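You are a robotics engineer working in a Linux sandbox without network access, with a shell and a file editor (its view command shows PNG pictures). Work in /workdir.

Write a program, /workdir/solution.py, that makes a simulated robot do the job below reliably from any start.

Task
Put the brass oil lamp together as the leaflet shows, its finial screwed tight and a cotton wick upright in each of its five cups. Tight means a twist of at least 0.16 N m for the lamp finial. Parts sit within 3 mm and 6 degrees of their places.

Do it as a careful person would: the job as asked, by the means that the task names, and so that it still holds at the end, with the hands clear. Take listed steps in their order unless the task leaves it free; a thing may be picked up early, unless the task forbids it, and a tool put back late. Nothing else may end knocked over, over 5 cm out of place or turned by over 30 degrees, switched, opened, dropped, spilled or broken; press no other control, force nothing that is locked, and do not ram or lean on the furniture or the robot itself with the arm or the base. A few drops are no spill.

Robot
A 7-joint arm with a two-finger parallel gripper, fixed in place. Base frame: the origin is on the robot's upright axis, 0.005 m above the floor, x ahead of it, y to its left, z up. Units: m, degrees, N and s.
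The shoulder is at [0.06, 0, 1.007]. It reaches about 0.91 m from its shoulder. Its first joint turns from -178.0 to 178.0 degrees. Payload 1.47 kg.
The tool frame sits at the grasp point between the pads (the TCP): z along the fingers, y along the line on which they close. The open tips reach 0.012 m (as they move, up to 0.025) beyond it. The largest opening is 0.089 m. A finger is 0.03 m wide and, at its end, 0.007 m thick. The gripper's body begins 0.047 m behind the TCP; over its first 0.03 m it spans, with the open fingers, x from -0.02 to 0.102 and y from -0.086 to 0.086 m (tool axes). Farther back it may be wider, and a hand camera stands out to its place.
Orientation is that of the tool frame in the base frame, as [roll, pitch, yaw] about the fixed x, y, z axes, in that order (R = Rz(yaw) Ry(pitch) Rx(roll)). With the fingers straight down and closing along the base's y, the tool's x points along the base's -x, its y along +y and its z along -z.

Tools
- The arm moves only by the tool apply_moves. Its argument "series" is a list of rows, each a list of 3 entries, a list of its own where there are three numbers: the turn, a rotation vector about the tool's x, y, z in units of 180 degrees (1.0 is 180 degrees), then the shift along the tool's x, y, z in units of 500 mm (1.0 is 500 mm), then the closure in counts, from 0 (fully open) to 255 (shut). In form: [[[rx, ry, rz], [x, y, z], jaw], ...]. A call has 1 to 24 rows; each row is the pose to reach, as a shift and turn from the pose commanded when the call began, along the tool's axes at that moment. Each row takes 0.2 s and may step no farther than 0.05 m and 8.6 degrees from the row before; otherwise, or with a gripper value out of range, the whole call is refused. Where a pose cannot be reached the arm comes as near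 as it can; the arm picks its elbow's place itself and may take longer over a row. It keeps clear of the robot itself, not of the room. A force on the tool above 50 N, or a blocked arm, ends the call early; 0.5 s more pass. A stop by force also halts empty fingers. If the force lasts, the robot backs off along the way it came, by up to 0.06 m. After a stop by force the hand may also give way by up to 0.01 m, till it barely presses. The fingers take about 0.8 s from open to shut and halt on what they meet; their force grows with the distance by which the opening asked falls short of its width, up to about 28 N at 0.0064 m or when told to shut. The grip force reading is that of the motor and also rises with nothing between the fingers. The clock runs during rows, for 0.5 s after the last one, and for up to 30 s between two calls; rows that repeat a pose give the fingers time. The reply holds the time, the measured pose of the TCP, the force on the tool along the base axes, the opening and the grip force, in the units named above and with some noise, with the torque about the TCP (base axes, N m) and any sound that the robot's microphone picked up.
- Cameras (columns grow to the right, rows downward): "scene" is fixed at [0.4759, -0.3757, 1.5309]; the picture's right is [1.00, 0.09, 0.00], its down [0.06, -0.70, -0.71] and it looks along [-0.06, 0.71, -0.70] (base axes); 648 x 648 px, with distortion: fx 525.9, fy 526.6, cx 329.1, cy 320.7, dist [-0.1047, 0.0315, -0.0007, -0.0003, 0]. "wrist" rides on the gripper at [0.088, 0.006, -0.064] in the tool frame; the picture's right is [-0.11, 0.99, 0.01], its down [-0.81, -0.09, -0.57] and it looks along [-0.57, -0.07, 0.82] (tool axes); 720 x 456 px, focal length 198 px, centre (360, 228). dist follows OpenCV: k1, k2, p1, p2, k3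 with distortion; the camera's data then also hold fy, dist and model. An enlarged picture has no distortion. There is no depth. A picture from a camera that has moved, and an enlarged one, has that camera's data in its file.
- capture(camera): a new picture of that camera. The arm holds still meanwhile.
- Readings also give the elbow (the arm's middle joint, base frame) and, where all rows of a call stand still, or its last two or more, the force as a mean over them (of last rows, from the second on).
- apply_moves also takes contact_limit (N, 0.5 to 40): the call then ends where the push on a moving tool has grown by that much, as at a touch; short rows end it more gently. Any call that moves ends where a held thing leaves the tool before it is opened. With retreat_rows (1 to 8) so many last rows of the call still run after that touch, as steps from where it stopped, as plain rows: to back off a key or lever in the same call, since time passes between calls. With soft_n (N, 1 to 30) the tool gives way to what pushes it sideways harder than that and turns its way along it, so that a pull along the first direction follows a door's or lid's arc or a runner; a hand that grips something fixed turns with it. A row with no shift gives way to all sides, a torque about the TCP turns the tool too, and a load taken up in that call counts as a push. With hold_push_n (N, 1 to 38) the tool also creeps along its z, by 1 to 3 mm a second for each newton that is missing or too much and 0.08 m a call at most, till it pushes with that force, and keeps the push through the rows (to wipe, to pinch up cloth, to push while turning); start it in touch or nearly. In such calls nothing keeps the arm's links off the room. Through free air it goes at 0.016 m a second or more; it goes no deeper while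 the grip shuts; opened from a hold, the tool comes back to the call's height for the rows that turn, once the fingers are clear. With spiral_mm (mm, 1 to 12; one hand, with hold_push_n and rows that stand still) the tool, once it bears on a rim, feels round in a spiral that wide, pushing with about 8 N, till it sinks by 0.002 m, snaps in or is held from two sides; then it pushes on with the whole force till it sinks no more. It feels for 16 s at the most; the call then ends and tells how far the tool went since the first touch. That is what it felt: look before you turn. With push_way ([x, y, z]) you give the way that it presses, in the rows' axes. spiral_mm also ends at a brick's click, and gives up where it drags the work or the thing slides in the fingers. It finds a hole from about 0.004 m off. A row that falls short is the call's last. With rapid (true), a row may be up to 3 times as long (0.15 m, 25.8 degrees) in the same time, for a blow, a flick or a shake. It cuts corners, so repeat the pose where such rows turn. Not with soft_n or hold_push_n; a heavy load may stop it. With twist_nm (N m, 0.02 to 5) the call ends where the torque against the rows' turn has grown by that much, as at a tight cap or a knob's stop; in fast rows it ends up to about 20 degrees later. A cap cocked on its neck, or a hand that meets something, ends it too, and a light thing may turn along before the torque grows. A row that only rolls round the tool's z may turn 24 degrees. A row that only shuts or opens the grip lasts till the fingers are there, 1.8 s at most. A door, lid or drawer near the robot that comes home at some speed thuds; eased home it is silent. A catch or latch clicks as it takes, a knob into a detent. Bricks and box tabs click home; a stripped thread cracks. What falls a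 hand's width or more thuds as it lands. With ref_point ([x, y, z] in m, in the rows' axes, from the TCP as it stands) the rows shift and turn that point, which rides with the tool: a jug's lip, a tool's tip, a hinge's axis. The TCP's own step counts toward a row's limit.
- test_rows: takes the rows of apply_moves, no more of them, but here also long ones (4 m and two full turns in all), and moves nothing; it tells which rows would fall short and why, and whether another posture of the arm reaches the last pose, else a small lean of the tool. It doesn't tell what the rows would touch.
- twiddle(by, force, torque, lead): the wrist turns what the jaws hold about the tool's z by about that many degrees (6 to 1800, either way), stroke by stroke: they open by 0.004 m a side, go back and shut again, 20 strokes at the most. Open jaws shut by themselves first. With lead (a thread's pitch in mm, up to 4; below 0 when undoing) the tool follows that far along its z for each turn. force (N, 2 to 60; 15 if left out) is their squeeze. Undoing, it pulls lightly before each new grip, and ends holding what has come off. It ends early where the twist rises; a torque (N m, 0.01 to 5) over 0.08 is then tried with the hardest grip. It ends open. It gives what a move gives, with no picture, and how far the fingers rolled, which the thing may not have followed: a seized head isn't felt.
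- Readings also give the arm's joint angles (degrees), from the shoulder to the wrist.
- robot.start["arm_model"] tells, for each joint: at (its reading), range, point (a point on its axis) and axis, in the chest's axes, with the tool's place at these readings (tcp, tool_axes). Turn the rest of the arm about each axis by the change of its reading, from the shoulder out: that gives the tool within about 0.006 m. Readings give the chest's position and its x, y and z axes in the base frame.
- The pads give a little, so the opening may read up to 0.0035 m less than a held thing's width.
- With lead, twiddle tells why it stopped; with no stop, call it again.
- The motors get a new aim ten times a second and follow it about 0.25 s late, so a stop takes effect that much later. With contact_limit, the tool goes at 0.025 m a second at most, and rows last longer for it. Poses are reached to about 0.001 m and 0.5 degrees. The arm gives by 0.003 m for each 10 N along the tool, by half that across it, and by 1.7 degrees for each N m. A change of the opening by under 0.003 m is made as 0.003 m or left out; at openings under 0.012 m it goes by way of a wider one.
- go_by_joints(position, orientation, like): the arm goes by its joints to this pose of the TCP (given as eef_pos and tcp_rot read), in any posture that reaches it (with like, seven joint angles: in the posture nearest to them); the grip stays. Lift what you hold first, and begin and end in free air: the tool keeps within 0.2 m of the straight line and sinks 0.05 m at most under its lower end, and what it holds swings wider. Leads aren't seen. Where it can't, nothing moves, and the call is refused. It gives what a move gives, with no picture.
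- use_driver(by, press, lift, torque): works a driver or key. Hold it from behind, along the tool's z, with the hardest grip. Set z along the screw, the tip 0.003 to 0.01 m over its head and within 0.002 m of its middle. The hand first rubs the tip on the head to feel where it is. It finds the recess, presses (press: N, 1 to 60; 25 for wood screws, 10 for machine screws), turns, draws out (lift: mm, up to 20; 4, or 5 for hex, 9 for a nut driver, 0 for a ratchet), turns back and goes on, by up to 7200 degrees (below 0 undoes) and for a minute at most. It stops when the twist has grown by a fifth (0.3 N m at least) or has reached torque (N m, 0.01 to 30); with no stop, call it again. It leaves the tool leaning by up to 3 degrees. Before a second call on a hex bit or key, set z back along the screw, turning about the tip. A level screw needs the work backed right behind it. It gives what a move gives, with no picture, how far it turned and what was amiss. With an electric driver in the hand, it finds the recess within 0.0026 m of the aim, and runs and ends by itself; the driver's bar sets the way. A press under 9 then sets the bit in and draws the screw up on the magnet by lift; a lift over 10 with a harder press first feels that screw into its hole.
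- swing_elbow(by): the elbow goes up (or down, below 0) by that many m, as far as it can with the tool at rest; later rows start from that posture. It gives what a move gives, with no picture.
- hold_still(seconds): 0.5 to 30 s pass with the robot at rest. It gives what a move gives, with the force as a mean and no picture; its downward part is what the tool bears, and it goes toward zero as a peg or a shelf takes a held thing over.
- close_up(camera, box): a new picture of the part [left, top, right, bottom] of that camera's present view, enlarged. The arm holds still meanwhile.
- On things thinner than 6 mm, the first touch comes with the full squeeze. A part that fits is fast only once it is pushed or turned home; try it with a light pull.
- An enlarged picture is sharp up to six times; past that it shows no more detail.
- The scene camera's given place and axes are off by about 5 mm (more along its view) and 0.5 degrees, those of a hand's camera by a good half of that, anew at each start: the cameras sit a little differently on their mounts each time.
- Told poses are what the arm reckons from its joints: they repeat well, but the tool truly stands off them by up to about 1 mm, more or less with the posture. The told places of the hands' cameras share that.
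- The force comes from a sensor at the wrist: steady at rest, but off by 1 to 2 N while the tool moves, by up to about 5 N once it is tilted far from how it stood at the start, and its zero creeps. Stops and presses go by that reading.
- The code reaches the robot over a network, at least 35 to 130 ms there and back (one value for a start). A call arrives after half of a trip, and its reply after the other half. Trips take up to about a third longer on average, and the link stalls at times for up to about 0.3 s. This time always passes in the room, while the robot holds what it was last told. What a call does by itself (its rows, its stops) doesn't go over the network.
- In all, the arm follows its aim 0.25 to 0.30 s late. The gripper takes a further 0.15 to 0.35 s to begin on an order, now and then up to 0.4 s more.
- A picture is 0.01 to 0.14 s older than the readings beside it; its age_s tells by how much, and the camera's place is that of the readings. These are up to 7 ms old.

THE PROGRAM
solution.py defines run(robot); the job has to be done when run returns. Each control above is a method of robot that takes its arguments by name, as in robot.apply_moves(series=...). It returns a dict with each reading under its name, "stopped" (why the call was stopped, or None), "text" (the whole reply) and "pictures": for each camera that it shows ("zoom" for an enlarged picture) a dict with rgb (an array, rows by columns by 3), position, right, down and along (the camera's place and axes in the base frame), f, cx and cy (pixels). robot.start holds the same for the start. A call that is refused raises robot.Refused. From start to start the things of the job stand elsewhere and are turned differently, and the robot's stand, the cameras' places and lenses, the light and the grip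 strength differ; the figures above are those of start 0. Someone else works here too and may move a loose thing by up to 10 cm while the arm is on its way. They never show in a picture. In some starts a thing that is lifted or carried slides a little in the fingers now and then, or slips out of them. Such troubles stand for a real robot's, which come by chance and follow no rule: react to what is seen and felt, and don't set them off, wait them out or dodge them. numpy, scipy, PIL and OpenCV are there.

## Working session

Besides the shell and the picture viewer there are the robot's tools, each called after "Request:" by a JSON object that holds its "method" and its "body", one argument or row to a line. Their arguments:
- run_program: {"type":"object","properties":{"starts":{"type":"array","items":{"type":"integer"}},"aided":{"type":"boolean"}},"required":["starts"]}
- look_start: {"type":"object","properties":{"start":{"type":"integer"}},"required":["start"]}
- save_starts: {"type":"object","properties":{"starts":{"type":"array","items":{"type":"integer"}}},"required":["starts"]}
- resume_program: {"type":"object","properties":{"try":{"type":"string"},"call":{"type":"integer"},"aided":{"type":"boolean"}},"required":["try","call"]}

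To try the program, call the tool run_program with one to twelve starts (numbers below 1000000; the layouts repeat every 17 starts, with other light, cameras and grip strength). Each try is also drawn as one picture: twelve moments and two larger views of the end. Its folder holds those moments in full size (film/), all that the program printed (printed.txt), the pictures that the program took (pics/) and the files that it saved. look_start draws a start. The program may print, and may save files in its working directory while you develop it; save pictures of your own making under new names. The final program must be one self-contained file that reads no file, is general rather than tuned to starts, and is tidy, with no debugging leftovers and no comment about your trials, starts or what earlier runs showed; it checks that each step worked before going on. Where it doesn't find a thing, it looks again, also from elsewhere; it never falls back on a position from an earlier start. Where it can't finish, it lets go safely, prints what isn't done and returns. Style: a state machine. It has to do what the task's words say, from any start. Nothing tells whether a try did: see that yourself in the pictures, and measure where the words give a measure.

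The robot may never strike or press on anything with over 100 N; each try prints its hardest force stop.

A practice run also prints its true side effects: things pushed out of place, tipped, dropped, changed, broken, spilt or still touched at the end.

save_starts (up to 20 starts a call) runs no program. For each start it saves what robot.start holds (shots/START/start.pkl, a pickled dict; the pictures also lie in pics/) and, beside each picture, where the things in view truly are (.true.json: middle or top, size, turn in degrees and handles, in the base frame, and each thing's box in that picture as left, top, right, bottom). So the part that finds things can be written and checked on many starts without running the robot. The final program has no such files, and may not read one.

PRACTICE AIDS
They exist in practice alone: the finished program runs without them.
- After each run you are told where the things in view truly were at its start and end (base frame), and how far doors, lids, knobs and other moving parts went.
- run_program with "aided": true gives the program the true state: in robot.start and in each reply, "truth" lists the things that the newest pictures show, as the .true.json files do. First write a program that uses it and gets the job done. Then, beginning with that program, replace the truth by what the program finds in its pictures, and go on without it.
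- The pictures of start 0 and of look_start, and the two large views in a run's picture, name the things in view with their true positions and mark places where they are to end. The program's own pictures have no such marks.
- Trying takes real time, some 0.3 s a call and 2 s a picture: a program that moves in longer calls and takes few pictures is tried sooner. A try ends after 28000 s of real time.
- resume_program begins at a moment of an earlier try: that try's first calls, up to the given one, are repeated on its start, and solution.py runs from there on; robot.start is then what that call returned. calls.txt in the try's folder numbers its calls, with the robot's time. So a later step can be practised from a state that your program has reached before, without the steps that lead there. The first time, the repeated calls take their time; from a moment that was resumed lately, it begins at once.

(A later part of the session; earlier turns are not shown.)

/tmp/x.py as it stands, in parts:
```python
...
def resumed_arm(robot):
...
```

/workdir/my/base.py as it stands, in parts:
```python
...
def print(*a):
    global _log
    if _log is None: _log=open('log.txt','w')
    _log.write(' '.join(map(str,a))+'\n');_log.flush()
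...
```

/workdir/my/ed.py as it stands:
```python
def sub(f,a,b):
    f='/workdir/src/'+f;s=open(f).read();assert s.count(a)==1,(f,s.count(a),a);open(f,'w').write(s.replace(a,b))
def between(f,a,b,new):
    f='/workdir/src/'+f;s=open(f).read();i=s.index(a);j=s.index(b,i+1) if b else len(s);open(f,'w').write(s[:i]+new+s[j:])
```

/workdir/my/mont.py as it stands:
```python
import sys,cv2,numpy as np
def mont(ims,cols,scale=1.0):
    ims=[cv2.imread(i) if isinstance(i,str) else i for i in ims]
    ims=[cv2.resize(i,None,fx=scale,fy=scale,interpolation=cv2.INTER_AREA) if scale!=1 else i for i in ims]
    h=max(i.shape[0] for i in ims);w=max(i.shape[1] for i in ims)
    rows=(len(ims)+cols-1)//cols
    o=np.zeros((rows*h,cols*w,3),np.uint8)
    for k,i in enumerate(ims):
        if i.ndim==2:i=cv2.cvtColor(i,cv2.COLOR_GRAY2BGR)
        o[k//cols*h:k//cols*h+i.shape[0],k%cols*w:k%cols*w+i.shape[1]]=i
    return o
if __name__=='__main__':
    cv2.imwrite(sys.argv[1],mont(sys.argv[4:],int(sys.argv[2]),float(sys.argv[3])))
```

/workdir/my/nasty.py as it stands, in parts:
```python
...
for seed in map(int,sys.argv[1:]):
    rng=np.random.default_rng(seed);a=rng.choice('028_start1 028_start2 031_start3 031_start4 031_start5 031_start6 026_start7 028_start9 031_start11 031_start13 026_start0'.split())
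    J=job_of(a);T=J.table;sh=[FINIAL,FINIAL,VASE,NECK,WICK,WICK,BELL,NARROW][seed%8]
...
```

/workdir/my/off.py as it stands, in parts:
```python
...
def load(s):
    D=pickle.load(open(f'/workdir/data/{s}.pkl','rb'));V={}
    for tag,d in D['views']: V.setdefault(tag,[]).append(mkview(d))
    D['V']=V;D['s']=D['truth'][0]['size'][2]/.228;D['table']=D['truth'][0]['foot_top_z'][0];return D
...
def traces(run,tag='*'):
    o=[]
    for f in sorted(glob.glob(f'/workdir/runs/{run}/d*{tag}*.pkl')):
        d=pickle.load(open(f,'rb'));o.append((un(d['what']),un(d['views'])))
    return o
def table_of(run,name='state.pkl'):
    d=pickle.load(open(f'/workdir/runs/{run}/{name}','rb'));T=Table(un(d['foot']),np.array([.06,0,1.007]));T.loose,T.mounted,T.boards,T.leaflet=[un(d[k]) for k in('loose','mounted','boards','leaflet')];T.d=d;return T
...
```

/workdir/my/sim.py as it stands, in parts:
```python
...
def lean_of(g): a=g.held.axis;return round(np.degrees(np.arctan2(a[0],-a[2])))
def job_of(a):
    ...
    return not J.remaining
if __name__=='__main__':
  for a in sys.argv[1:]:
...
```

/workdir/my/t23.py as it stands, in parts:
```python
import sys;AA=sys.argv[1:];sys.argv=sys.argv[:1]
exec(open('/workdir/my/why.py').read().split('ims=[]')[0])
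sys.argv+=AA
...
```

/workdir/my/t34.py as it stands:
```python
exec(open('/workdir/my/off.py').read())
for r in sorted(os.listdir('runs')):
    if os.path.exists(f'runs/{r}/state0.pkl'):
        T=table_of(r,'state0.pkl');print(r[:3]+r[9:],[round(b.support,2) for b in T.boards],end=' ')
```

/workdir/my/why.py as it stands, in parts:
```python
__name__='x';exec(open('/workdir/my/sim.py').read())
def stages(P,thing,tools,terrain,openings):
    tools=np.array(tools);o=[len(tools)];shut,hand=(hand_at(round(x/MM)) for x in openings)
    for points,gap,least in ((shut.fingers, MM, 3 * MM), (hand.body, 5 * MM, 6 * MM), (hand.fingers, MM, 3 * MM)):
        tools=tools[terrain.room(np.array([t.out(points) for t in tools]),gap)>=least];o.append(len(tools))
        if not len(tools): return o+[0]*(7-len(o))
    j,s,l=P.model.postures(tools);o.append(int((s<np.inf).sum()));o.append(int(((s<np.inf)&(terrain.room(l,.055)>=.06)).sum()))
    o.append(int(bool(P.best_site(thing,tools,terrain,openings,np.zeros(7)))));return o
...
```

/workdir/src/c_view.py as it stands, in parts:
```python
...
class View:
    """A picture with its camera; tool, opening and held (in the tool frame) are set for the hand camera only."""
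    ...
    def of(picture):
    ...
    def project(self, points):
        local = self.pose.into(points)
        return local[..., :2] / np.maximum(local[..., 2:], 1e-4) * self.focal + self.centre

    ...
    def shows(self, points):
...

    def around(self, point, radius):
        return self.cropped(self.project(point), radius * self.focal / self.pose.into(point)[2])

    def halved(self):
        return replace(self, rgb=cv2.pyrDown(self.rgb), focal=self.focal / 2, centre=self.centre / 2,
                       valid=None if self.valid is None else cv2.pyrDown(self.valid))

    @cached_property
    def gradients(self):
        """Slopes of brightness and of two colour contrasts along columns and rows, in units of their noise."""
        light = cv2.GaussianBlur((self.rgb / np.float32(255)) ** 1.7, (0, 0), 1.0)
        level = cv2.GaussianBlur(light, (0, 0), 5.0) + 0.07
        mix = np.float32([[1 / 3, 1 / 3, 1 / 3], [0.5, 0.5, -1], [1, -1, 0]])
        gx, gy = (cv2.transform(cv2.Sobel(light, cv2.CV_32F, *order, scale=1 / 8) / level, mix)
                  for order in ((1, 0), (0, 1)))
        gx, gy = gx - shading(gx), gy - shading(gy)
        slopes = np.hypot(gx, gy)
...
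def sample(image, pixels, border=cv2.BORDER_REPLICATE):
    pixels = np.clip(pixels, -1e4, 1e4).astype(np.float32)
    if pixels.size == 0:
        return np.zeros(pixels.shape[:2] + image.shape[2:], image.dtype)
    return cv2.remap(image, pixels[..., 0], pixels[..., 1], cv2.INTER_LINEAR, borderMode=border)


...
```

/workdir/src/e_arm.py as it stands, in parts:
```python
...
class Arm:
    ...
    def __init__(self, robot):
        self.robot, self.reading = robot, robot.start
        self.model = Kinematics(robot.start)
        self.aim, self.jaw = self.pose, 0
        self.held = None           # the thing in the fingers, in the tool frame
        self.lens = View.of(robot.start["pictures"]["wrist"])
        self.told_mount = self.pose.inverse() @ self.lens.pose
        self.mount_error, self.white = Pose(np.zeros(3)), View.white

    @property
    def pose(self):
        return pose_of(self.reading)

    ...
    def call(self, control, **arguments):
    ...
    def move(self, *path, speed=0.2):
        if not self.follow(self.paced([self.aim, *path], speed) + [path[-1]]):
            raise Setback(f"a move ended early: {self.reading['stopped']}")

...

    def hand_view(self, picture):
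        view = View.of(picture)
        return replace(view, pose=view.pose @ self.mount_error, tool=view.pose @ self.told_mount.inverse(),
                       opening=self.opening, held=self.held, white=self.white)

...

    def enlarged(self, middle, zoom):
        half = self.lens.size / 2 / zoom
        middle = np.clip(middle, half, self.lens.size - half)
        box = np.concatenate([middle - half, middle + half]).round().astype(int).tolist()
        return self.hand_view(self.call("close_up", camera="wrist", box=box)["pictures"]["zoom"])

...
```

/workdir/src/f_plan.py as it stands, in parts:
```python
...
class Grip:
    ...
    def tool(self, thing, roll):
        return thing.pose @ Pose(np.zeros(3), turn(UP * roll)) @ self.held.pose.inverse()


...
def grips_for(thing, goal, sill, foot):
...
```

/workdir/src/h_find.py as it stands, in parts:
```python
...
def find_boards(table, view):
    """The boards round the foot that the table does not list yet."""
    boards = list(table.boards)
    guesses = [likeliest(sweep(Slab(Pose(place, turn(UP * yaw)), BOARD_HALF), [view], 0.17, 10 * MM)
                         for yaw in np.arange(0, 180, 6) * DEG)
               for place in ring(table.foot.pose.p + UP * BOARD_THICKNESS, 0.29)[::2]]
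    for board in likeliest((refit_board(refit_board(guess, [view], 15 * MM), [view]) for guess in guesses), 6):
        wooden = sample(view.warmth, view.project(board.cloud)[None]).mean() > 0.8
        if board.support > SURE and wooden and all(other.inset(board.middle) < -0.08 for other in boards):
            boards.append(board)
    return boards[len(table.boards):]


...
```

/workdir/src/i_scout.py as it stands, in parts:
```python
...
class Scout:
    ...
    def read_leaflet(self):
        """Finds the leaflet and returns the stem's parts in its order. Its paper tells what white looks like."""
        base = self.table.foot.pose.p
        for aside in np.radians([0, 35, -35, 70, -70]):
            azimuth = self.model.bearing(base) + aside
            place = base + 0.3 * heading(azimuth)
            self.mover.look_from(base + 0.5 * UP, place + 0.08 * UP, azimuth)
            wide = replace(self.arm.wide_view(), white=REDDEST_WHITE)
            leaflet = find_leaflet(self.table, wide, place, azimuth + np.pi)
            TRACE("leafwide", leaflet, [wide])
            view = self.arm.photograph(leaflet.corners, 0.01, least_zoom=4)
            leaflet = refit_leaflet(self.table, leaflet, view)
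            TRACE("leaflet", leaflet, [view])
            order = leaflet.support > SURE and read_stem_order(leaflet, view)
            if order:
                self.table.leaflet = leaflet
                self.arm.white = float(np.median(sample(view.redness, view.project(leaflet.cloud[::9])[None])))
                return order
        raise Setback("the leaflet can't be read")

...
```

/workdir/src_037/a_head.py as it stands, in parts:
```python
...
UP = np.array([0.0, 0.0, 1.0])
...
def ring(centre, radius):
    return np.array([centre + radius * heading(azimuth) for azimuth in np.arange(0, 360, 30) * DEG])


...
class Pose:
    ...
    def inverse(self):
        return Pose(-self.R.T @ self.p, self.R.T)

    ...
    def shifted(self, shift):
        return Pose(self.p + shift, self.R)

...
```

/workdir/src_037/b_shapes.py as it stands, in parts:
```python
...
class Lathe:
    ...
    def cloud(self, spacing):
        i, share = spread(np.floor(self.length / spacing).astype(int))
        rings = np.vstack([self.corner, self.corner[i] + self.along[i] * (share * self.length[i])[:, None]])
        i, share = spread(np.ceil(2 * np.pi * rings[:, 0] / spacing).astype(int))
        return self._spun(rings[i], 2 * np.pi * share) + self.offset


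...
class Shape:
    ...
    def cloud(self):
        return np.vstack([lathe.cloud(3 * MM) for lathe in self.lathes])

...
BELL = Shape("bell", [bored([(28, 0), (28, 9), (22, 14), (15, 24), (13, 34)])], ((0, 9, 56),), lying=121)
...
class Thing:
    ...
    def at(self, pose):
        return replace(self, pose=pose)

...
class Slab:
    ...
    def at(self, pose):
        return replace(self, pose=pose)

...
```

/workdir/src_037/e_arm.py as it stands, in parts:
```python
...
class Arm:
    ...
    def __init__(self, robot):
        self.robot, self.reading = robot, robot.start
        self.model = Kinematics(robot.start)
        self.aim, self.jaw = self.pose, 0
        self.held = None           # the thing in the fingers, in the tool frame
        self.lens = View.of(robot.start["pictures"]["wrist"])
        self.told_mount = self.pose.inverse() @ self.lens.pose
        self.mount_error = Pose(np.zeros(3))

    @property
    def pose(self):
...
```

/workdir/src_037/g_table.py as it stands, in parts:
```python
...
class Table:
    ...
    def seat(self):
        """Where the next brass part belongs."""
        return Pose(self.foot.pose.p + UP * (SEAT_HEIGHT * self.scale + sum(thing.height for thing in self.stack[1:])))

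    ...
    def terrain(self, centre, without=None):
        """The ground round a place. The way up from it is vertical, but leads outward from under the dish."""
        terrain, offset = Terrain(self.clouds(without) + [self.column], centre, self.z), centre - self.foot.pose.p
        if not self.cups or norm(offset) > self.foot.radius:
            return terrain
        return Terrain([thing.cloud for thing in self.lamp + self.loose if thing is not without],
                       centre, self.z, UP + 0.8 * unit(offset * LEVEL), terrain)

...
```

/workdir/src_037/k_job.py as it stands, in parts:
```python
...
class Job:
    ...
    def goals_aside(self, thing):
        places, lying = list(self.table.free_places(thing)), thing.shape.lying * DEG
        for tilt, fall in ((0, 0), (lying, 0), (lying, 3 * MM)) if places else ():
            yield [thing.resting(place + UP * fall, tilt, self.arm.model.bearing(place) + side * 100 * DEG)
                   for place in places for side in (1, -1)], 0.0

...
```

```bash
cd /workdir && cat > my/t35.py <<'E'
exec(open('/workdir/my/off.py').read())
import json
def white_of(r):
    l,V=traces(r,'leaflet')[-1];v=V[0];return float(np.median(sample(v.redness, v.project(l.cloud[::9])[None])))
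def wide(r,f,T):
    p=json.load(open(f[:-4]+'.json'));p['rgb']=cv2.imread(f)[...,::-1].copy();v=View.of(p);return replace(v,pose=v.pose@Pose(*T.d['err']))
if __name__=='__main__':
  for r in sys.argv[1:]:
    T=table_of(r,'state0.pkl');B=T.boards or table_of('031_start5','state0.pkl').boards;T.boards=[];w=white_of(r)
    fs=sorted(glob.glob(f'runs/{r}/pics/0*_wrist.png'))[1+len(glob.glob(f'runs/{r}/d*leafwide*')):]
    v=replace(wide(r,fs[0],T),white=w)
    print(r,f'{w:.2f}',[(np.percentile(sample(v.redness,v.project(b.cloud)[None]),[25,50,75]).round(2).tolist(),round(float(sample(v.warmth,v.project(b.cloud)[None]).mean()),2)) for b in B],'table',np.median(sample(v.redness,v.project(ring(T.foot.pose.p,.1))[None])).round(2))
E
python my/t35.py $(ls runs | grep -E '^0(37|40)_')
```

```text
037_start51 0.02 [([0.32, 0.33, 0.36], 0.98), ([0.31, 0.33, 0.36], 0.98)] table 0.12
037_start52 0.03 [([0.26, 0.28, 0.32], 0.93), ([0.27, 0.29, 0.31], 0.96)] table 0.04
037_start53 -0.00 [([0.34, 0.36, 0.39], 0.99), ([0.34, 0.37, 0.39], 0.94)] table 0.09
037_start54 0.06 [([0.31, 0.32, 0.34], 0.98), ([0.3, 0.32, 0.35], 0.98)] table 0.15
037_start58 0.00 [([0.25, 0.26, 0.29], 0.97), ([0.25, 0.27, 0.29], 0.98)] table 0.07
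037_start59 0.03 [([0.3, 0.32, 0.34], 0.99), ([0.31, 0.33, 0.35], 0.99)] table 0.14
037_start60 0.13 [([0.37, 0.4, 0.43], 0.97), ([0.37, 0.41, 0.45], 0.98)] table 0.14
037_start72 0.00 [([0.26, 0.27, 0.29], 0.98), ([0.25, 0.27, 0.29], 0.98)] table 0.1
040_start56 0.07 [([0.23, 0.25, 0.29], 0.7), ([0.23, 0.25, 0.27], 0.68)] table 0.05
040_start57 0.03 [([0.34, 0.36, 0.39], 0.98), ([0.35, 0.37, 0.4], 0.98)] table 0.1
040_start60 0.13 [([0.37, 0.4, 0.44], 0.97), ([0.37, 0.41, 0.45], 0.98)] table 0.14
040_start61 0.06 [([0.33, 0.36, 0.39], 0.96), ([0.35, 0.37, 0.4], 0.98)] table 0.12
040_start62 0.02 [([0.26, 0.28, 0.3], 0.96), ([0.26, 0.28, 0.31], 0.96)] table 0.08
040_start63 0.02 [([0.24, 0.26, 0.3], 0.94), ([0.24, 0.26, 0.28], 0.95)] table 0.03
040_start64 0.01 [([0.26, 0.28, 0.3], 0.97), ([0.25, 0.27, 0.3], 0.96)] table 0.03
040_start65 -0.01 [([0.22, 0.24, 0.27], 0.94), ([0.23, 0.24, 0.26], 0.97)] table 0.01
040_start66 0.03 [([0.27, 0.29, 0.31], 0.97), ([0.26, 0.28, 0.31], 0.95)] table 0.07
040_start67 0.10 [([0.37, 0.4, 0.42], 0.97), ([0.36, 0.38, 0.4], 0.98)] table 0.15
```

View /workdir/runs/040_start56/pics/040_wrist.png

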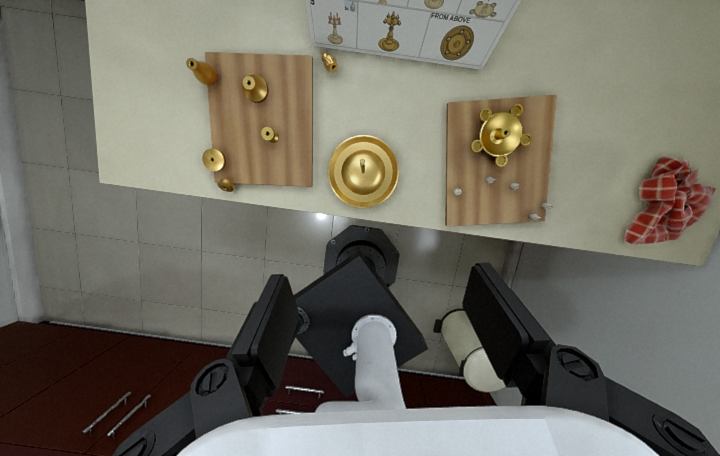

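```bash
cd /workdir && cat > my/t36.py <<'E'
__name__='x';exec(open('/workdir/my/t35.py').read())
def paper(v,l):
    P=l.cloud[::9];P=P[v.shows(P)]
    return round(float(np.median(sample(v.redness,v.project(P)[None]))),2) if len(P)>60 else None
for r in sys.argv[1:]:
    T=table_of(r,'state0.pkl');l=T.leaflet
    fs=sorted(glob.glob(f'runs/{r}/pics/0*_wrist.png'))[1+len(glob.glob(f'runs/{r}/d*leafwide*')):]
    print(r,'zoom',round(white_of(r),2),[paper(v,l) for f in sorted(glob.glob(f'runs/{r}/d*_pano.pkl'))[:2] for v in un(pickle.load(open(f,'rb'))['views'])],'wide',paper(traces(r,'leafwide')[-1][1][0],l),[paper(wide(r,f,T),l) for f in fs[:3]])
E
python my/t36.py $(ls runs | grep -E '^0(37|40)_')
```

```text
037_start51 zoom 0.02 [0.02, None, 0.03, None] wide 0.04 [0.05]
037_start52 zoom 0.03 [0.04, None, 0.04, 0.04] wide -0.01 [-0.01]
037_start53 zoom -0.0 [0.0, 0.0, 0.0, None] wide 0.05 [0.05, 0.05, 0.05]
037_start54 zoom 0.06 [0.07, 0.07, 0.07, 0.07] wide 0.1 [0.1]
037_start58 zoom 0.0 [0.01, 0.01, None, None] wide 0.01 [0.01]
037_start59 zoom 0.03 [0.03, None, 0.03, None] wide 0.1 [0.1]
037_start60 zoom 0.13 [None, 0.15, None, 0.14] wide 0.12 [0.12, 0.12]
037_start72 zoom 0.0 [0.01, None, 0.01, 0.01] wide 0.05 [0.05]
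040_start56 zoom 0.07 [None, None, 0.09, None] wide -0.0 [0.0, -0.0, -0.0]
040_start57 zoom 0.03 [0.04, 0.04, None, None] wide 0.06 [0.07]
040_start60 zoom 0.13 [None, 0.14, 0.13, None] wide 0.12 [0.12]
040_start61 zoom 0.06 [0.07, None, 0.07, None] wide 0.07 [0.08]
040_start62 zoom 0.02 [0.02, 0.02, 0.02, None] wide 0.02 [0.02]
040_start63 zoom 0.02 [0.02, 0.02, None, None] wide -0.01 [-0.0]
040_start64 zoom 0.01 [0.01, None, 0.01, None] wide -0.01 [-0.01]
040_start65 zoom -0.01 [-0.01, -0.01, None, None] wide -0.02 [-0.02, -0.02]
040_start66 zoom 0.03 [None, 0.04, 0.03, 0.03] wide 0.0 [0.01]
040_start67 zoom 0.1 [None, None, None, None] wide 0.08 [0.09]
```

```bash
cd /workdir && python - <<'E'
exec(open('my/ed.py').read())
sub('e_arm.py','''        self.mount_error, self.white = Pose(np.zeros(3)), View.white
''','''        self.mount_error = Pose(np.zeros(3))
        self.whites = {"wrist": View.white, "zoom": View.white}     # each kind of picture has its own colour cast
''')
between('e_arm.py','''    def hand_view(self''','''    def enlarged''','''    def hand_view(self, reply, kind):
        view = View.of(reply["pictures"][kind])
        return replace(view, pose=view.pose @ self.mount_error, tool=view.pose @ self.told_mount.inverse(),
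                       opening=self.opening, held=self.held, white=self.whites[kind])

    def wide_view(self):
        return self.hand_view(self.call("capture", camera="wrist"), "wrist")

''')
sub('e_arm.py','''self.call("close_up", camera="wrist", box=box)["pictures"]["zoom"])''','''self.call("close_up", camera="wrist", box=box), "zoom")''')
sub('i_scout.py','''                self.arm.white = float(np.median(sample(view.redness, view.project(leaflet.cloud[::9])[None])))
''','''                self.arm.whites = {"wrist": wide.redness_of(leaflet), "zoom": view.redness_of(leaflet)}
''')
sub('c_view.py','''    @cached_property
    def warmth''','''    def redness_of(self, thing):
        return float(np.median(sample(self.redness, self.project(thing.cloud[::9])[None])))

    @cached_property
    def warmth''')
sub('h_find.py','''.mean() > 0.8
        if board''','''.mean() > 0.6
        if board''')
E
cat my/aid.py > /tmp/x.py; cat >> /tmp/x.py <<'E'
def run(robot):
    arm=resumed_arm(robot);robot.capture(camera='scene')
    try: arm.move(arm.aim.shifted(UP*0.05),speed=.08)
    except Setback as e: print(e)
    print(arm.reading['text'][:500])
    for k in range(4): robot.capture(camera='wrist');robot.hold_still(seconds=.5)
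E
bash my/build.sh /tmp/x.py
```

```text
(no output)
```

Request:
{"method": "resume_program", "body": {
  "try": "040_start64",
  "call": 375
}}

```text
start 64: the program ran to its end; ended at 454 s after 12 calls; force stops 0; side effects: none; picture: runs/041_start64/film.png
truly, at the start (base frame, m): lamp foot middle [0.431, 0.458, 0.863], turned -85.0 degrees; lamp bell middle [0.097, 0.531, 0.771], turned -140.0 degrees; wide lamp collar middle [0.167, 0.592, 0.766], turned -31.0 degrees; lamp vase middle [0.218, 0.484, 0.787], turned 23.0 degrees; narrow lamp collar middle [0.322, 0.647, 0.766], turned -160.0 degrees; lamp neck middle [0.312, 0.757, 0.774], turned 122.0 degrees; lamp oil dish middle [0.66, 0.298, 0.777], turned -6.0 degrees; cotton wick middle [0.484, 0.252, 0.761], turned -165.0 degrees; cotton wick middle [0.582, 0.212, 0.773], turned -139.0 degrees; cotton wick middle [0.62, 0.116, 0.773], turned 23.0 degrees; cotton wick middle [0.456, 0.172, 0.773], turned 179.0 degrees; cotton wick middle [0.692, 0.164, 0.773], turned 77.0 degrees; lamp finial middle [0.25, 0.765, 0.773], turned 50.0 degrees; lamp stem board middle [0.258, 0.608, 0.752], turned -43.0 degrees
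truly, at the end (base frame, m): lamp foot middle [0.432, 0.458, 0.863], turned -85.0 degrees; lamp bell middle [0.432, 0.458, 0.794], turned 167.0 degrees; wide lamp collar middle [0.431, 0.458, 0.819], turned -61.0 degrees; lamp vase middle [0.431, 0.459, 0.855], turned -2.0 degrees; narrow lamp collar middle [0.431, 0.459, 0.891], turned 163.0 degrees; lamp neck middle [0.432, 0.458, 0.914], turned 86.0 degrees; lamp oil dish middle [0.429, 0.464, 0.948], turned 17.0 degrees; cotton wick middle [0.484, 0.252, 0.761], turned -165.0 degrees; cotton wick middle [0.582, 0.212, 0.773], turned -139.0 degrees; cotton wick middle [0.62, 0.116, 0.773], turned 23.0 degrees; cotton wick middle [0.456, 0.172, 0.773], turned 179.0 degrees; cotton wick middle [0.692, 0.164, 0.773], turned 77.0 degrees; lamp finial middle [0.185, 0.76, 0.758], turned 165.0 degrees; lamp stem board middle [0.258, 0.608, 0.752], turned -43.0 degrees; oil lamp leaflet middle [0.662, 0.626, 0.871], turned -58.0 degrees
a part slipped out of the fingers
time: 449.5
eef_pos: [0.2582, 0.7521, 0.8407]
tcp_rot: [162.1, 0.4, 140.2]
contact_force: [-0.5, -0.3, 0.3]
moment: [0.01, -0.07, -0.02]
opening: 0.0
grip_force: 23.0
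joint angles: [77.1, 64.8, 0.8, 42.6, -10.9, 57.2, -58.3]
elbow: [0.1241, 0.28, 1.0841]
joints allow a turn about the tool's z of: [250.0, -120.0]
chest position: [-0.0001, 0.0001, 1.0071]
chest axes: [[1.0, 0.0, 0.0], [0.0, 1.0, 0.0], [0.0, 0.0, 1.0]]
stopped in row 5: the held thing left the tool; the commanded pose is now the me
```

```bash
cd /workdir && ls runs/041_start64/pics/*.png; python - <<'E'
import glob,cv2,numpy as np
fs=sorted(glob.glob('/workdir/runs/041_start64/pics/*_wrist.png'))
a=[cv2.imread(f) for f in fs[:4]];cv2.imwrite('/tmp/a.jpg',np.vstack([np.hstack(a[:2]),np.hstack(a[2:])]))
E
```

```text
runs/041_start64/pics/419_wrist.png
runs/041_start64/pics/420_scene.png
runs/041_start64/pics/422_wrist.png
runs/041_start64/pics/424_wrist.png
runs/041_start64/pics/426_wrist.png
runs/041_start64/pics/428_wrist.png
```

View /tmp/a.jpg

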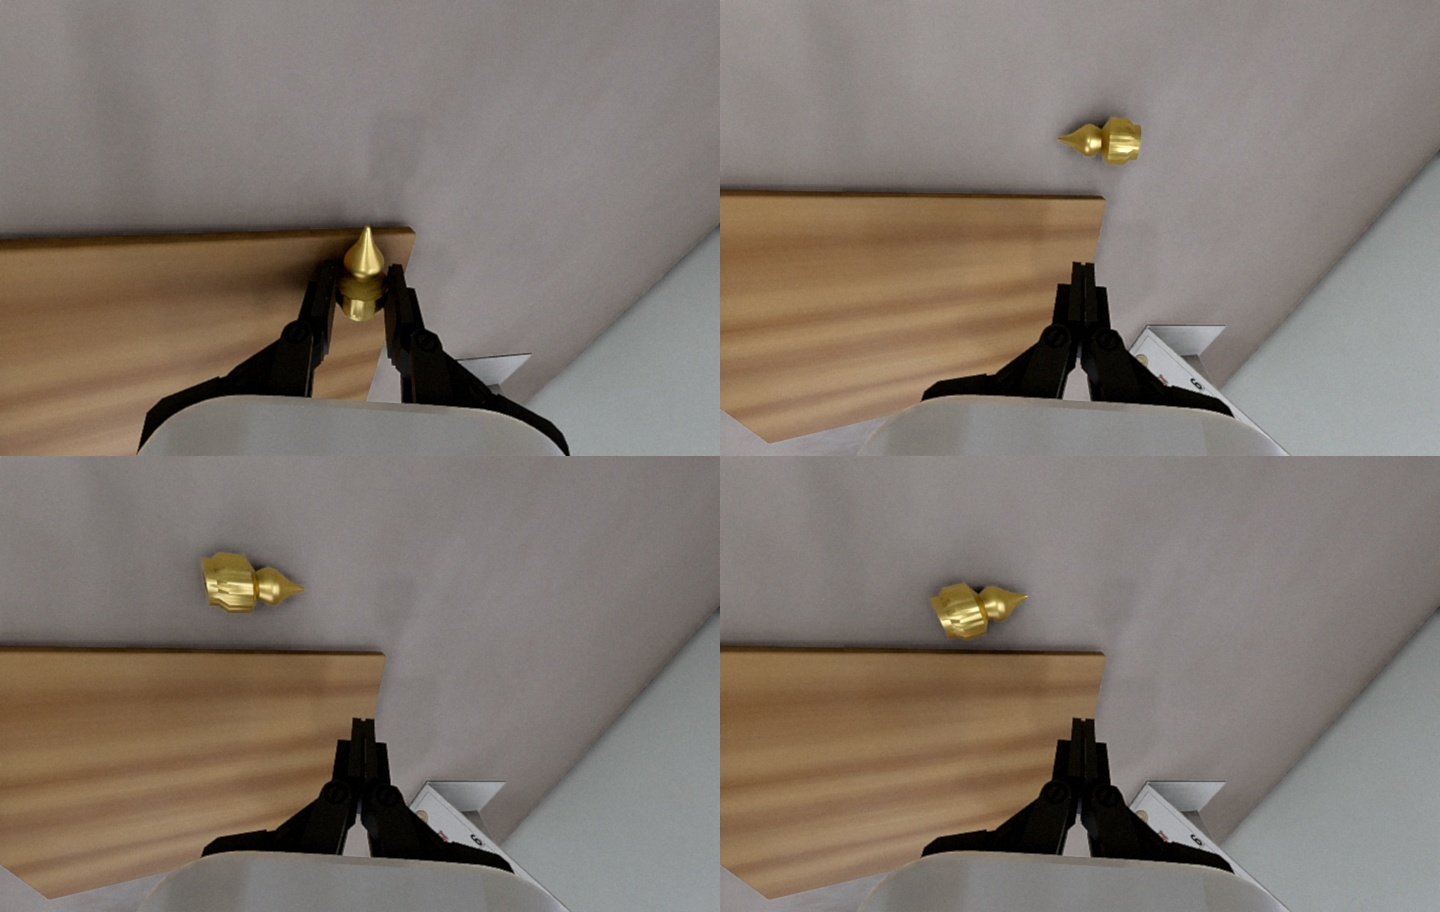

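```bash
cd /workdir && sed -n '/^class Shape/,/^class Thing/p' src/b_shapes.py; cat my/nasty.py
```

```text
class Shape:
    """A kind of part at its nominal size, standing on the origin."""
    name: str
    lathes: list
    bands: tuple = ()          # where the pads may take it: (lowest, highest, diameter) in mm
    tilts: tuple = (0,)        # degrees from upright at which it is likely to rest
    odd_tilts: tuple = tuple(range(18, 181, 18))
    lying: float = 90          # its tilt when it lies on its side
    reversible: bool = False   # alike at both ends
    roughness: float = 0.3 * MM
    pale: bool = False

    @cached_property
    def cloud(self):
        return np.vstack([lathe.cloud(3 * MM) for lathe in self.lathes])

    @cached_property
    def height(self):
        return self.cloud[:, 2].max()

    @cached_property
    def silhouette(self):
        """Heights, closely spaced, and the greatest radius of the main body at each."""
        heights = np.arange(0.25 * MM, self.height, 0.5 * MM)
        (r0, z0), (r1, z1) = self.lathes[0].corner.T, np.roll(self.lathes[0].corner, 1, 0).T
        share = (heights[:, None] - z0) / (z1 - z0 + 1e-12)
        return np.array([heights, np.where((share >= 0) & (share <= 1), r0 + share * (r1 - r0), 0).max(1)])

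    @cached_property
    def radius(self):
        return norm(self.cloud[:, :2]).max()

    @cached_property
    def extent(self):
        return norm(self.cloud - UP * self.height / 2).max()


def bored(outside):
    height = outside[-1][1]
    return Lathe([(4.5, 0.8), (5.3, 0), *outside, (5.3, height), (4.5, height - 0.8)])


SEAT_HEIGHT = 30.5 * MM        # top of the foot's dome
TRAY_FLOOR = 5 * MM
CUP_CIRCLE = 56.8 * MM
CUP_FLOOR = 13 * MM
CUP_RIM = 19.5 * MM
CUP_PLACES = np.array([CUP_CIRCLE * heading(k * 72 * DEG) for k in range(5)])

FOOT = Shape("foot", [Lathe([(0, 0), (74, 0), (86.1, 13), (82.7, 15), (72.2, 5), (54, 5), (51, 14.5), (40, 24),
                             (28, 30.5), (3.9, 30.5), (3.9, 225.5), (3, 228), (0, 228)])])
BELL = Shape("bell", [bored([(28, 0), (28, 9), (22, 14), (15, 24), (13, 34)])], ((0, 9, 56),), lying=121)
WIDE = Shape("wide collar", [bored([(15, 0), (26, 3), (26, 12), (15, 15)])], ((3, 12, 52),), reversible=True)
VASE = Shape("vase", [bored([(14, 0), (20, 7.5), (21.8, 16.6), (19.4, 26.8), (12, 42), (11, 55)])],
             ((43, 55, 23), (13, 20, 43.2)), lying=105)
NARROW = Shape("narrow collar", [bored([(12, 0), (18, 3), (18, 12), (12, 15)])], ((3, 12, 36),), reversible=True)
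NECK = Shape("neck", [bored([(14, 0), (14, 4), (9.4, 9), (9.4, 21), (14, 26), (14, 30)])],
             ((0, 30, 28),), reversible=True)
DISH = Shape("oil dish",
             [bored([(22, 0), (38, 6), (47.1, 18.4), (44.8, 20), (36, 10), (16.8, 5), (10, 9.5), (10, 36)])]
             + [Lathe([(0, 8), (9, 8), (13.1, 12), (13.1, 19.5), (10.1, 19.5), (9.7, 13), (0, 13)], place / MM)
                for place in CUP_PLACES], ((16, 36, 20),), odd_tilts=(15,))
FINIAL = Shape("finial", [Lathe([(0, 14), (4.2, 14), (4.2, 0.8), (5, 0), (10.8, 0), (10.8, 4.2), (14.2, 7.9),
                                 (14.05, 19), (6.7, 23.8), (9.9, 30.5), (9.3, 34.3), (3.7, 43), (0.8, 52), (0, 52)])],
               ((8, 19, 28.5),), (0, 85, 105), (20, 40, 55, 70, 125))
WICK = Shape("wick", [Lathe([(0, 0), (6.2, 0), (7.6, 3.2), (8, 7.4), (7.5, 13.2), (3, 18.2), (1.7, 23), (0.9, 29),
                             (0, 29)])], ((3, 13.2, 15.5),), (0, 100), (), 97, roughness=0.55 * MM, pale=True)
STEM = (BELL, WIDE, VASE, NARROW, NECK)


@dataclass(frozen=True, eq=False)
class Thing:
__name__='x';exec(open('/workdir/my/sim.py').read())
def clearance(T,u):
    P=np.vstack(T.clouds(u)+[b.cloud-UP*d for b in T.boards for d in(.004,.008)]);P=P[norm(P-u.middle)<.08]
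    return KDTree(P).query(u.cloud)[0].min() if len(P) else 1
for seed in map(int,sys.argv[1:]):
    rng=np.random.default_rng(seed);a=rng.choice('028_start1 028_start2 031_start3 031_start4 031_start5 031_start6 026_start7 028_start9 031_start11 031_start13 026_start0'.split())
    J=job_of(a);T=J.table;sh=[FINIAL,FINIAL,VASE,NECK,WICK,WICK,BELL,NARROW][seed%8]
    for s in PARTS[:PARTS.index(sh)]:
        u=[x for x in T.loose if x.shape is s][0];T.loose.remove(u);T.mount(u.at(T.seat))
    old=[x for x in T.loose if x.shape is sh];T.loose=[x for x in T.loose if x.shape is not sh and not T.teeters(x)];u0=old[0]
    J.order=J.order[:len(T.mounted)+1]
    while 1:
        b=T.boards[0] if T.boards[0].inset(u0.middle)>T.boards[1].inset(u0.middle) else T.boards[1]
        p=b.points(rng.uniform(-1.8,1.8,2));p[2]=T.z
        if not -.09<b.inset(p)<-.005 or norm(p-T.foot.pose.p)<T.foot.radius or max(x.inset(p) for x in T.boards)>0: continue
        u=u0.resting(p,0 if sh is NARROW or seed%8==5 else (108 if sh is FINIAL and seed%2 else sh.lying)*DEG,rng.uniform(0,7))
        if T.could_hold(u) and .002<clearance(T,u)<.004 and (u.cloud[:,2]-T.ground(u.cloud)).min()>-1e-4 and .24<J.arm.model.reach(p)<.78: break
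    T.loose.append(u);print(seed,sh.name[:4],'r%.2f'%J.arm.model.reach(p),'foot' if norm(p-T.foot.pose.p)<T.foot.radius+u.extent else 'board' if b.inset(p)>-u.extent-.004 else 'other',end=': ');simulate(J,False);print(flush=True)
```

```bash
cd /workdir && cat > my/t37.py <<'E'
__name__='x';exec(open('/workdir/my/sim.py').read())
src=open('/workdir/my/why.py').read();exec(src[src.index('def stages'):src.index('def top')])
J=job_of('040_start60:0');T,P=J.table,J.planner;u=[x for x in T.loose if x.shape is BELL][0];te=T.terrain(u.middle,without=u)
for name,goals,sill in [('lamp',[u.at(T.seat)],0),('lamp+20',[u.at(T.seat.shifted(UP*.02))],-.02),('aside',*next(J.goals_aside(u)))]:
    print(name);tg=T.terrain(goals[0].middle,without=u)
    for g in grips_for(u,goals[0],sill,T.foot):
        if g.play>.01: print('  ',lean_of(g),round(g.width*1000),g.held.pose.p*1000,round(g.cost,1),stages(P,u,[g.tool(u,r) for r in P.ROLLS],te,(g.width,g.wide))[1:],stages(P,goals[0],[g.tool(goals[0],r) for r in P.ROLLS],tg,(g.width,g.loose))[1:])
E
python my/t37.py
```

```text
lamp
   80 61 [-18.79  -0.    16.02] 2.2 [3, 1, 1, 1, 0, 0] [60, 50, 50, 19, 19, 1]
   90 61 [-18.87  -0.    14.17] 2.2 [5, 5, 5, 5, 3, 1] [60, 0, 0, 0, 0, 0]
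   70 61 [-18.57  -0.    18.34] 2.2 [1, 0, 0, 0, 0, 0] [60, 60, 60, 41, 33, 1]
   100 61 [-18.79  -0.     3.83] 2.3 [1, 1, 1, 1, 1, 1] [60, 0, 0, 0, 0, 0]
   -60 61 [18.22  0.   21.6 ] 2.5 [1, 0, 0, 0, 0, 0] [60, 50, 50, 46, 46, 1]
   60 61 [-18.22  -0.    21.6 ] 2.5 [1, 0, 0, 0, 0, 0] [60, 60, 60, 52, 52, 1]
   -20 61 [ 9.66  0.   25.24] 2.7 [0, 0, 0, 0, 0, 0] [60, 0, 0, 0, 0, 0]
   -30 61 [12.43  0.   24.89] 2.8 [0, 0, 0, 0, 0, 0] [60, 0, 0, 0, 0, 0]
lamp+20
   -20 61 [ 1.66  0.   18.24] 1.1 [0, 0, 0, 0, 0, 0] [60, 0, 0, 0, 0, 0]
   -30 61 [ 2.43  0.   17.39] 1.1 [2, 0, 0, 0, 0, 0] [60, 0, 0, 0, 0, 0]
   -40 61 [ 3.13  0.   16.9 ] 1.1 [4, 0, 0, 0, 0, 0] [60, 60, 60, 58, 58, 1]
   -50 61 [ 3.73  0.   15.3 ] 1.2 [6, 1, 1, 1, 0, 0] [60, 60, 60, 57, 57, 1]
   -50 61 [ 5.73  0.   15.3 ] 1.2 [4, 0, 0, 0, 0, 0] [60, 60, 60, 57, 57, 1]
   -60 61 [ 4.22  0.   14.1 ] 1.2 [7, 2, 2, 2, 0, 0] [60, 50, 50, 46, 46, 1]
   60 61 [-4.22  0.   14.1 ] 1.2 [7, 0, 0, 0, 0, 0] [60, 60, 60, 52, 52, 1]
   -60 61 [ 6.22  0.   14.1 ] 1.2 [5, 2, 2, 2, 0, 0] [60, 50, 50, 46, 46, 1]
   60 61 [-6.22 -0.   14.1 ] 1.2 [5, 0, 0, 0, 0, 0] [60, 60, 60, 52, 52, 1]
   70 61 [-4.57  0.   12.84] 1.2 [6, 0, 0, 0, 0, 0] [60, 60, 60, 41, 36, 1]
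   70 61 [-6.57 -0.   12.84] 1.3 [5, 0, 0, 0, 0, 0] [60, 60, 60, 41, 36, 1]
   80 61 [-4.79  0.   11.02] 1.3 [6, 5, 5, 5, 3, 1] [60, 45, 45, 19, 19, 1]
   80 61 [-6.79 -0.   11.02] 1.3 [5, 3, 3, 3, 1, 1] [60, 54, 54, 22, 22, 1]
   -30 61 [12.43  0.    5.39] 1.3 [0, 0, 0, 0, 0, 0] [60, 0, 0, 0, 0, 0]
   -40 61 [13.13  0.   19.4 ] 1.3 [0, 0, 0, 0, 0, 0] [60, 56, 56, 54, 54, 1]
   90 61 [-4.87  0.    9.67] 1.4 [7, 7, 7, 7, 6, 1] [60, 0, 0, 0, 0, 0]
   -50 61 [13.73  0.   17.8 ] 1.4 [1, 0, 0, 0, 0, 0] [60, 60, 60, 57, 57, 1]
   -20 61 [11.66  0.    5.74] 1.4 [0, 0, 0, 0, 0, 0] [60, 0, 0, 0, 0, 0]
   -60 61 [14.22  0.   16.1 ] 1.4 [1, 0, 0, 0, 0, 0] [60, 60, 60, 56, 56, 1]
   60 61 [-14.22  -0.    16.1 ] 1.4 [1, 0, 0, 0, 0, 0] [60, 60, 60, 52, 52, 1]
   70 61 [-14.57  -0.    13.84] 1.4 [1, 0, 0, 0, 0, 0] [60, 60, 60, 44, 39, 1]
   80 61 [-14.79  -0.    12.02] 1.4 [3, 1, 1, 1, 0, 0] [60, 54, 54, 24, 24, 1]
   100 61 [-4.79  0.    9.33] 1.4 [8, 8, 8, 8, 8, 1] [60, 0, 0, 0, 0, 0]
   90 61 [-14.87  -0.    10.17] 1.4 [3, 3, 3, 3, 2, 1] [60, 0, 0, 0, 0, 0]
   100 61 [-14.79  -0.     8.83] 1.5 [5, 5, 5, 5, 5, 1] [60, 0, 0, 0, 0, 0]
aside
   80 61 [-18.79  -0.    16.02] 2.2 [3, 1, 1, 1, 0, 0] [42, 0, 0, 0, 0, 0]
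   90 61 [-18.87  -0.    14.17] 2.2 [5, 5, 5, 5, 3, 1] [42, 0, 0, 0, 0, 0]
   70 61 [-18.57  -0.    18.34] 2.2 [1, 0, 0, 0, 0, 0] [60, 20, 20, 12, 3, 1]
   100 61 [-18.79  -0.     3.83] 2.3 [1, 1, 1, 1, 1, 1] [0, 0, 0, 0, 0, 0]
   -60 61 [18.22  0.   21.6 ] 2.5 [1, 0, 0, 0, 0, 0] [60, 0, 0, 0, 0, 0]
   60 61 [-18.22  -0.    21.6 ] 2.5 [1, 0, 0, 0, 0, 0] [60, 31, 31, 29, 22, 1]
   -20 61 [ 9.66  0.   25.24] 2.7 [0, 0, 0, 0, 0, 0] [60, 60, 60, 59, 59, 1]
   -30 61 [12.43  0.   24.89] 2.8 [0, 0, 0, 0, 0, 0] [60, 51, 51, 51, 50, 1]
```

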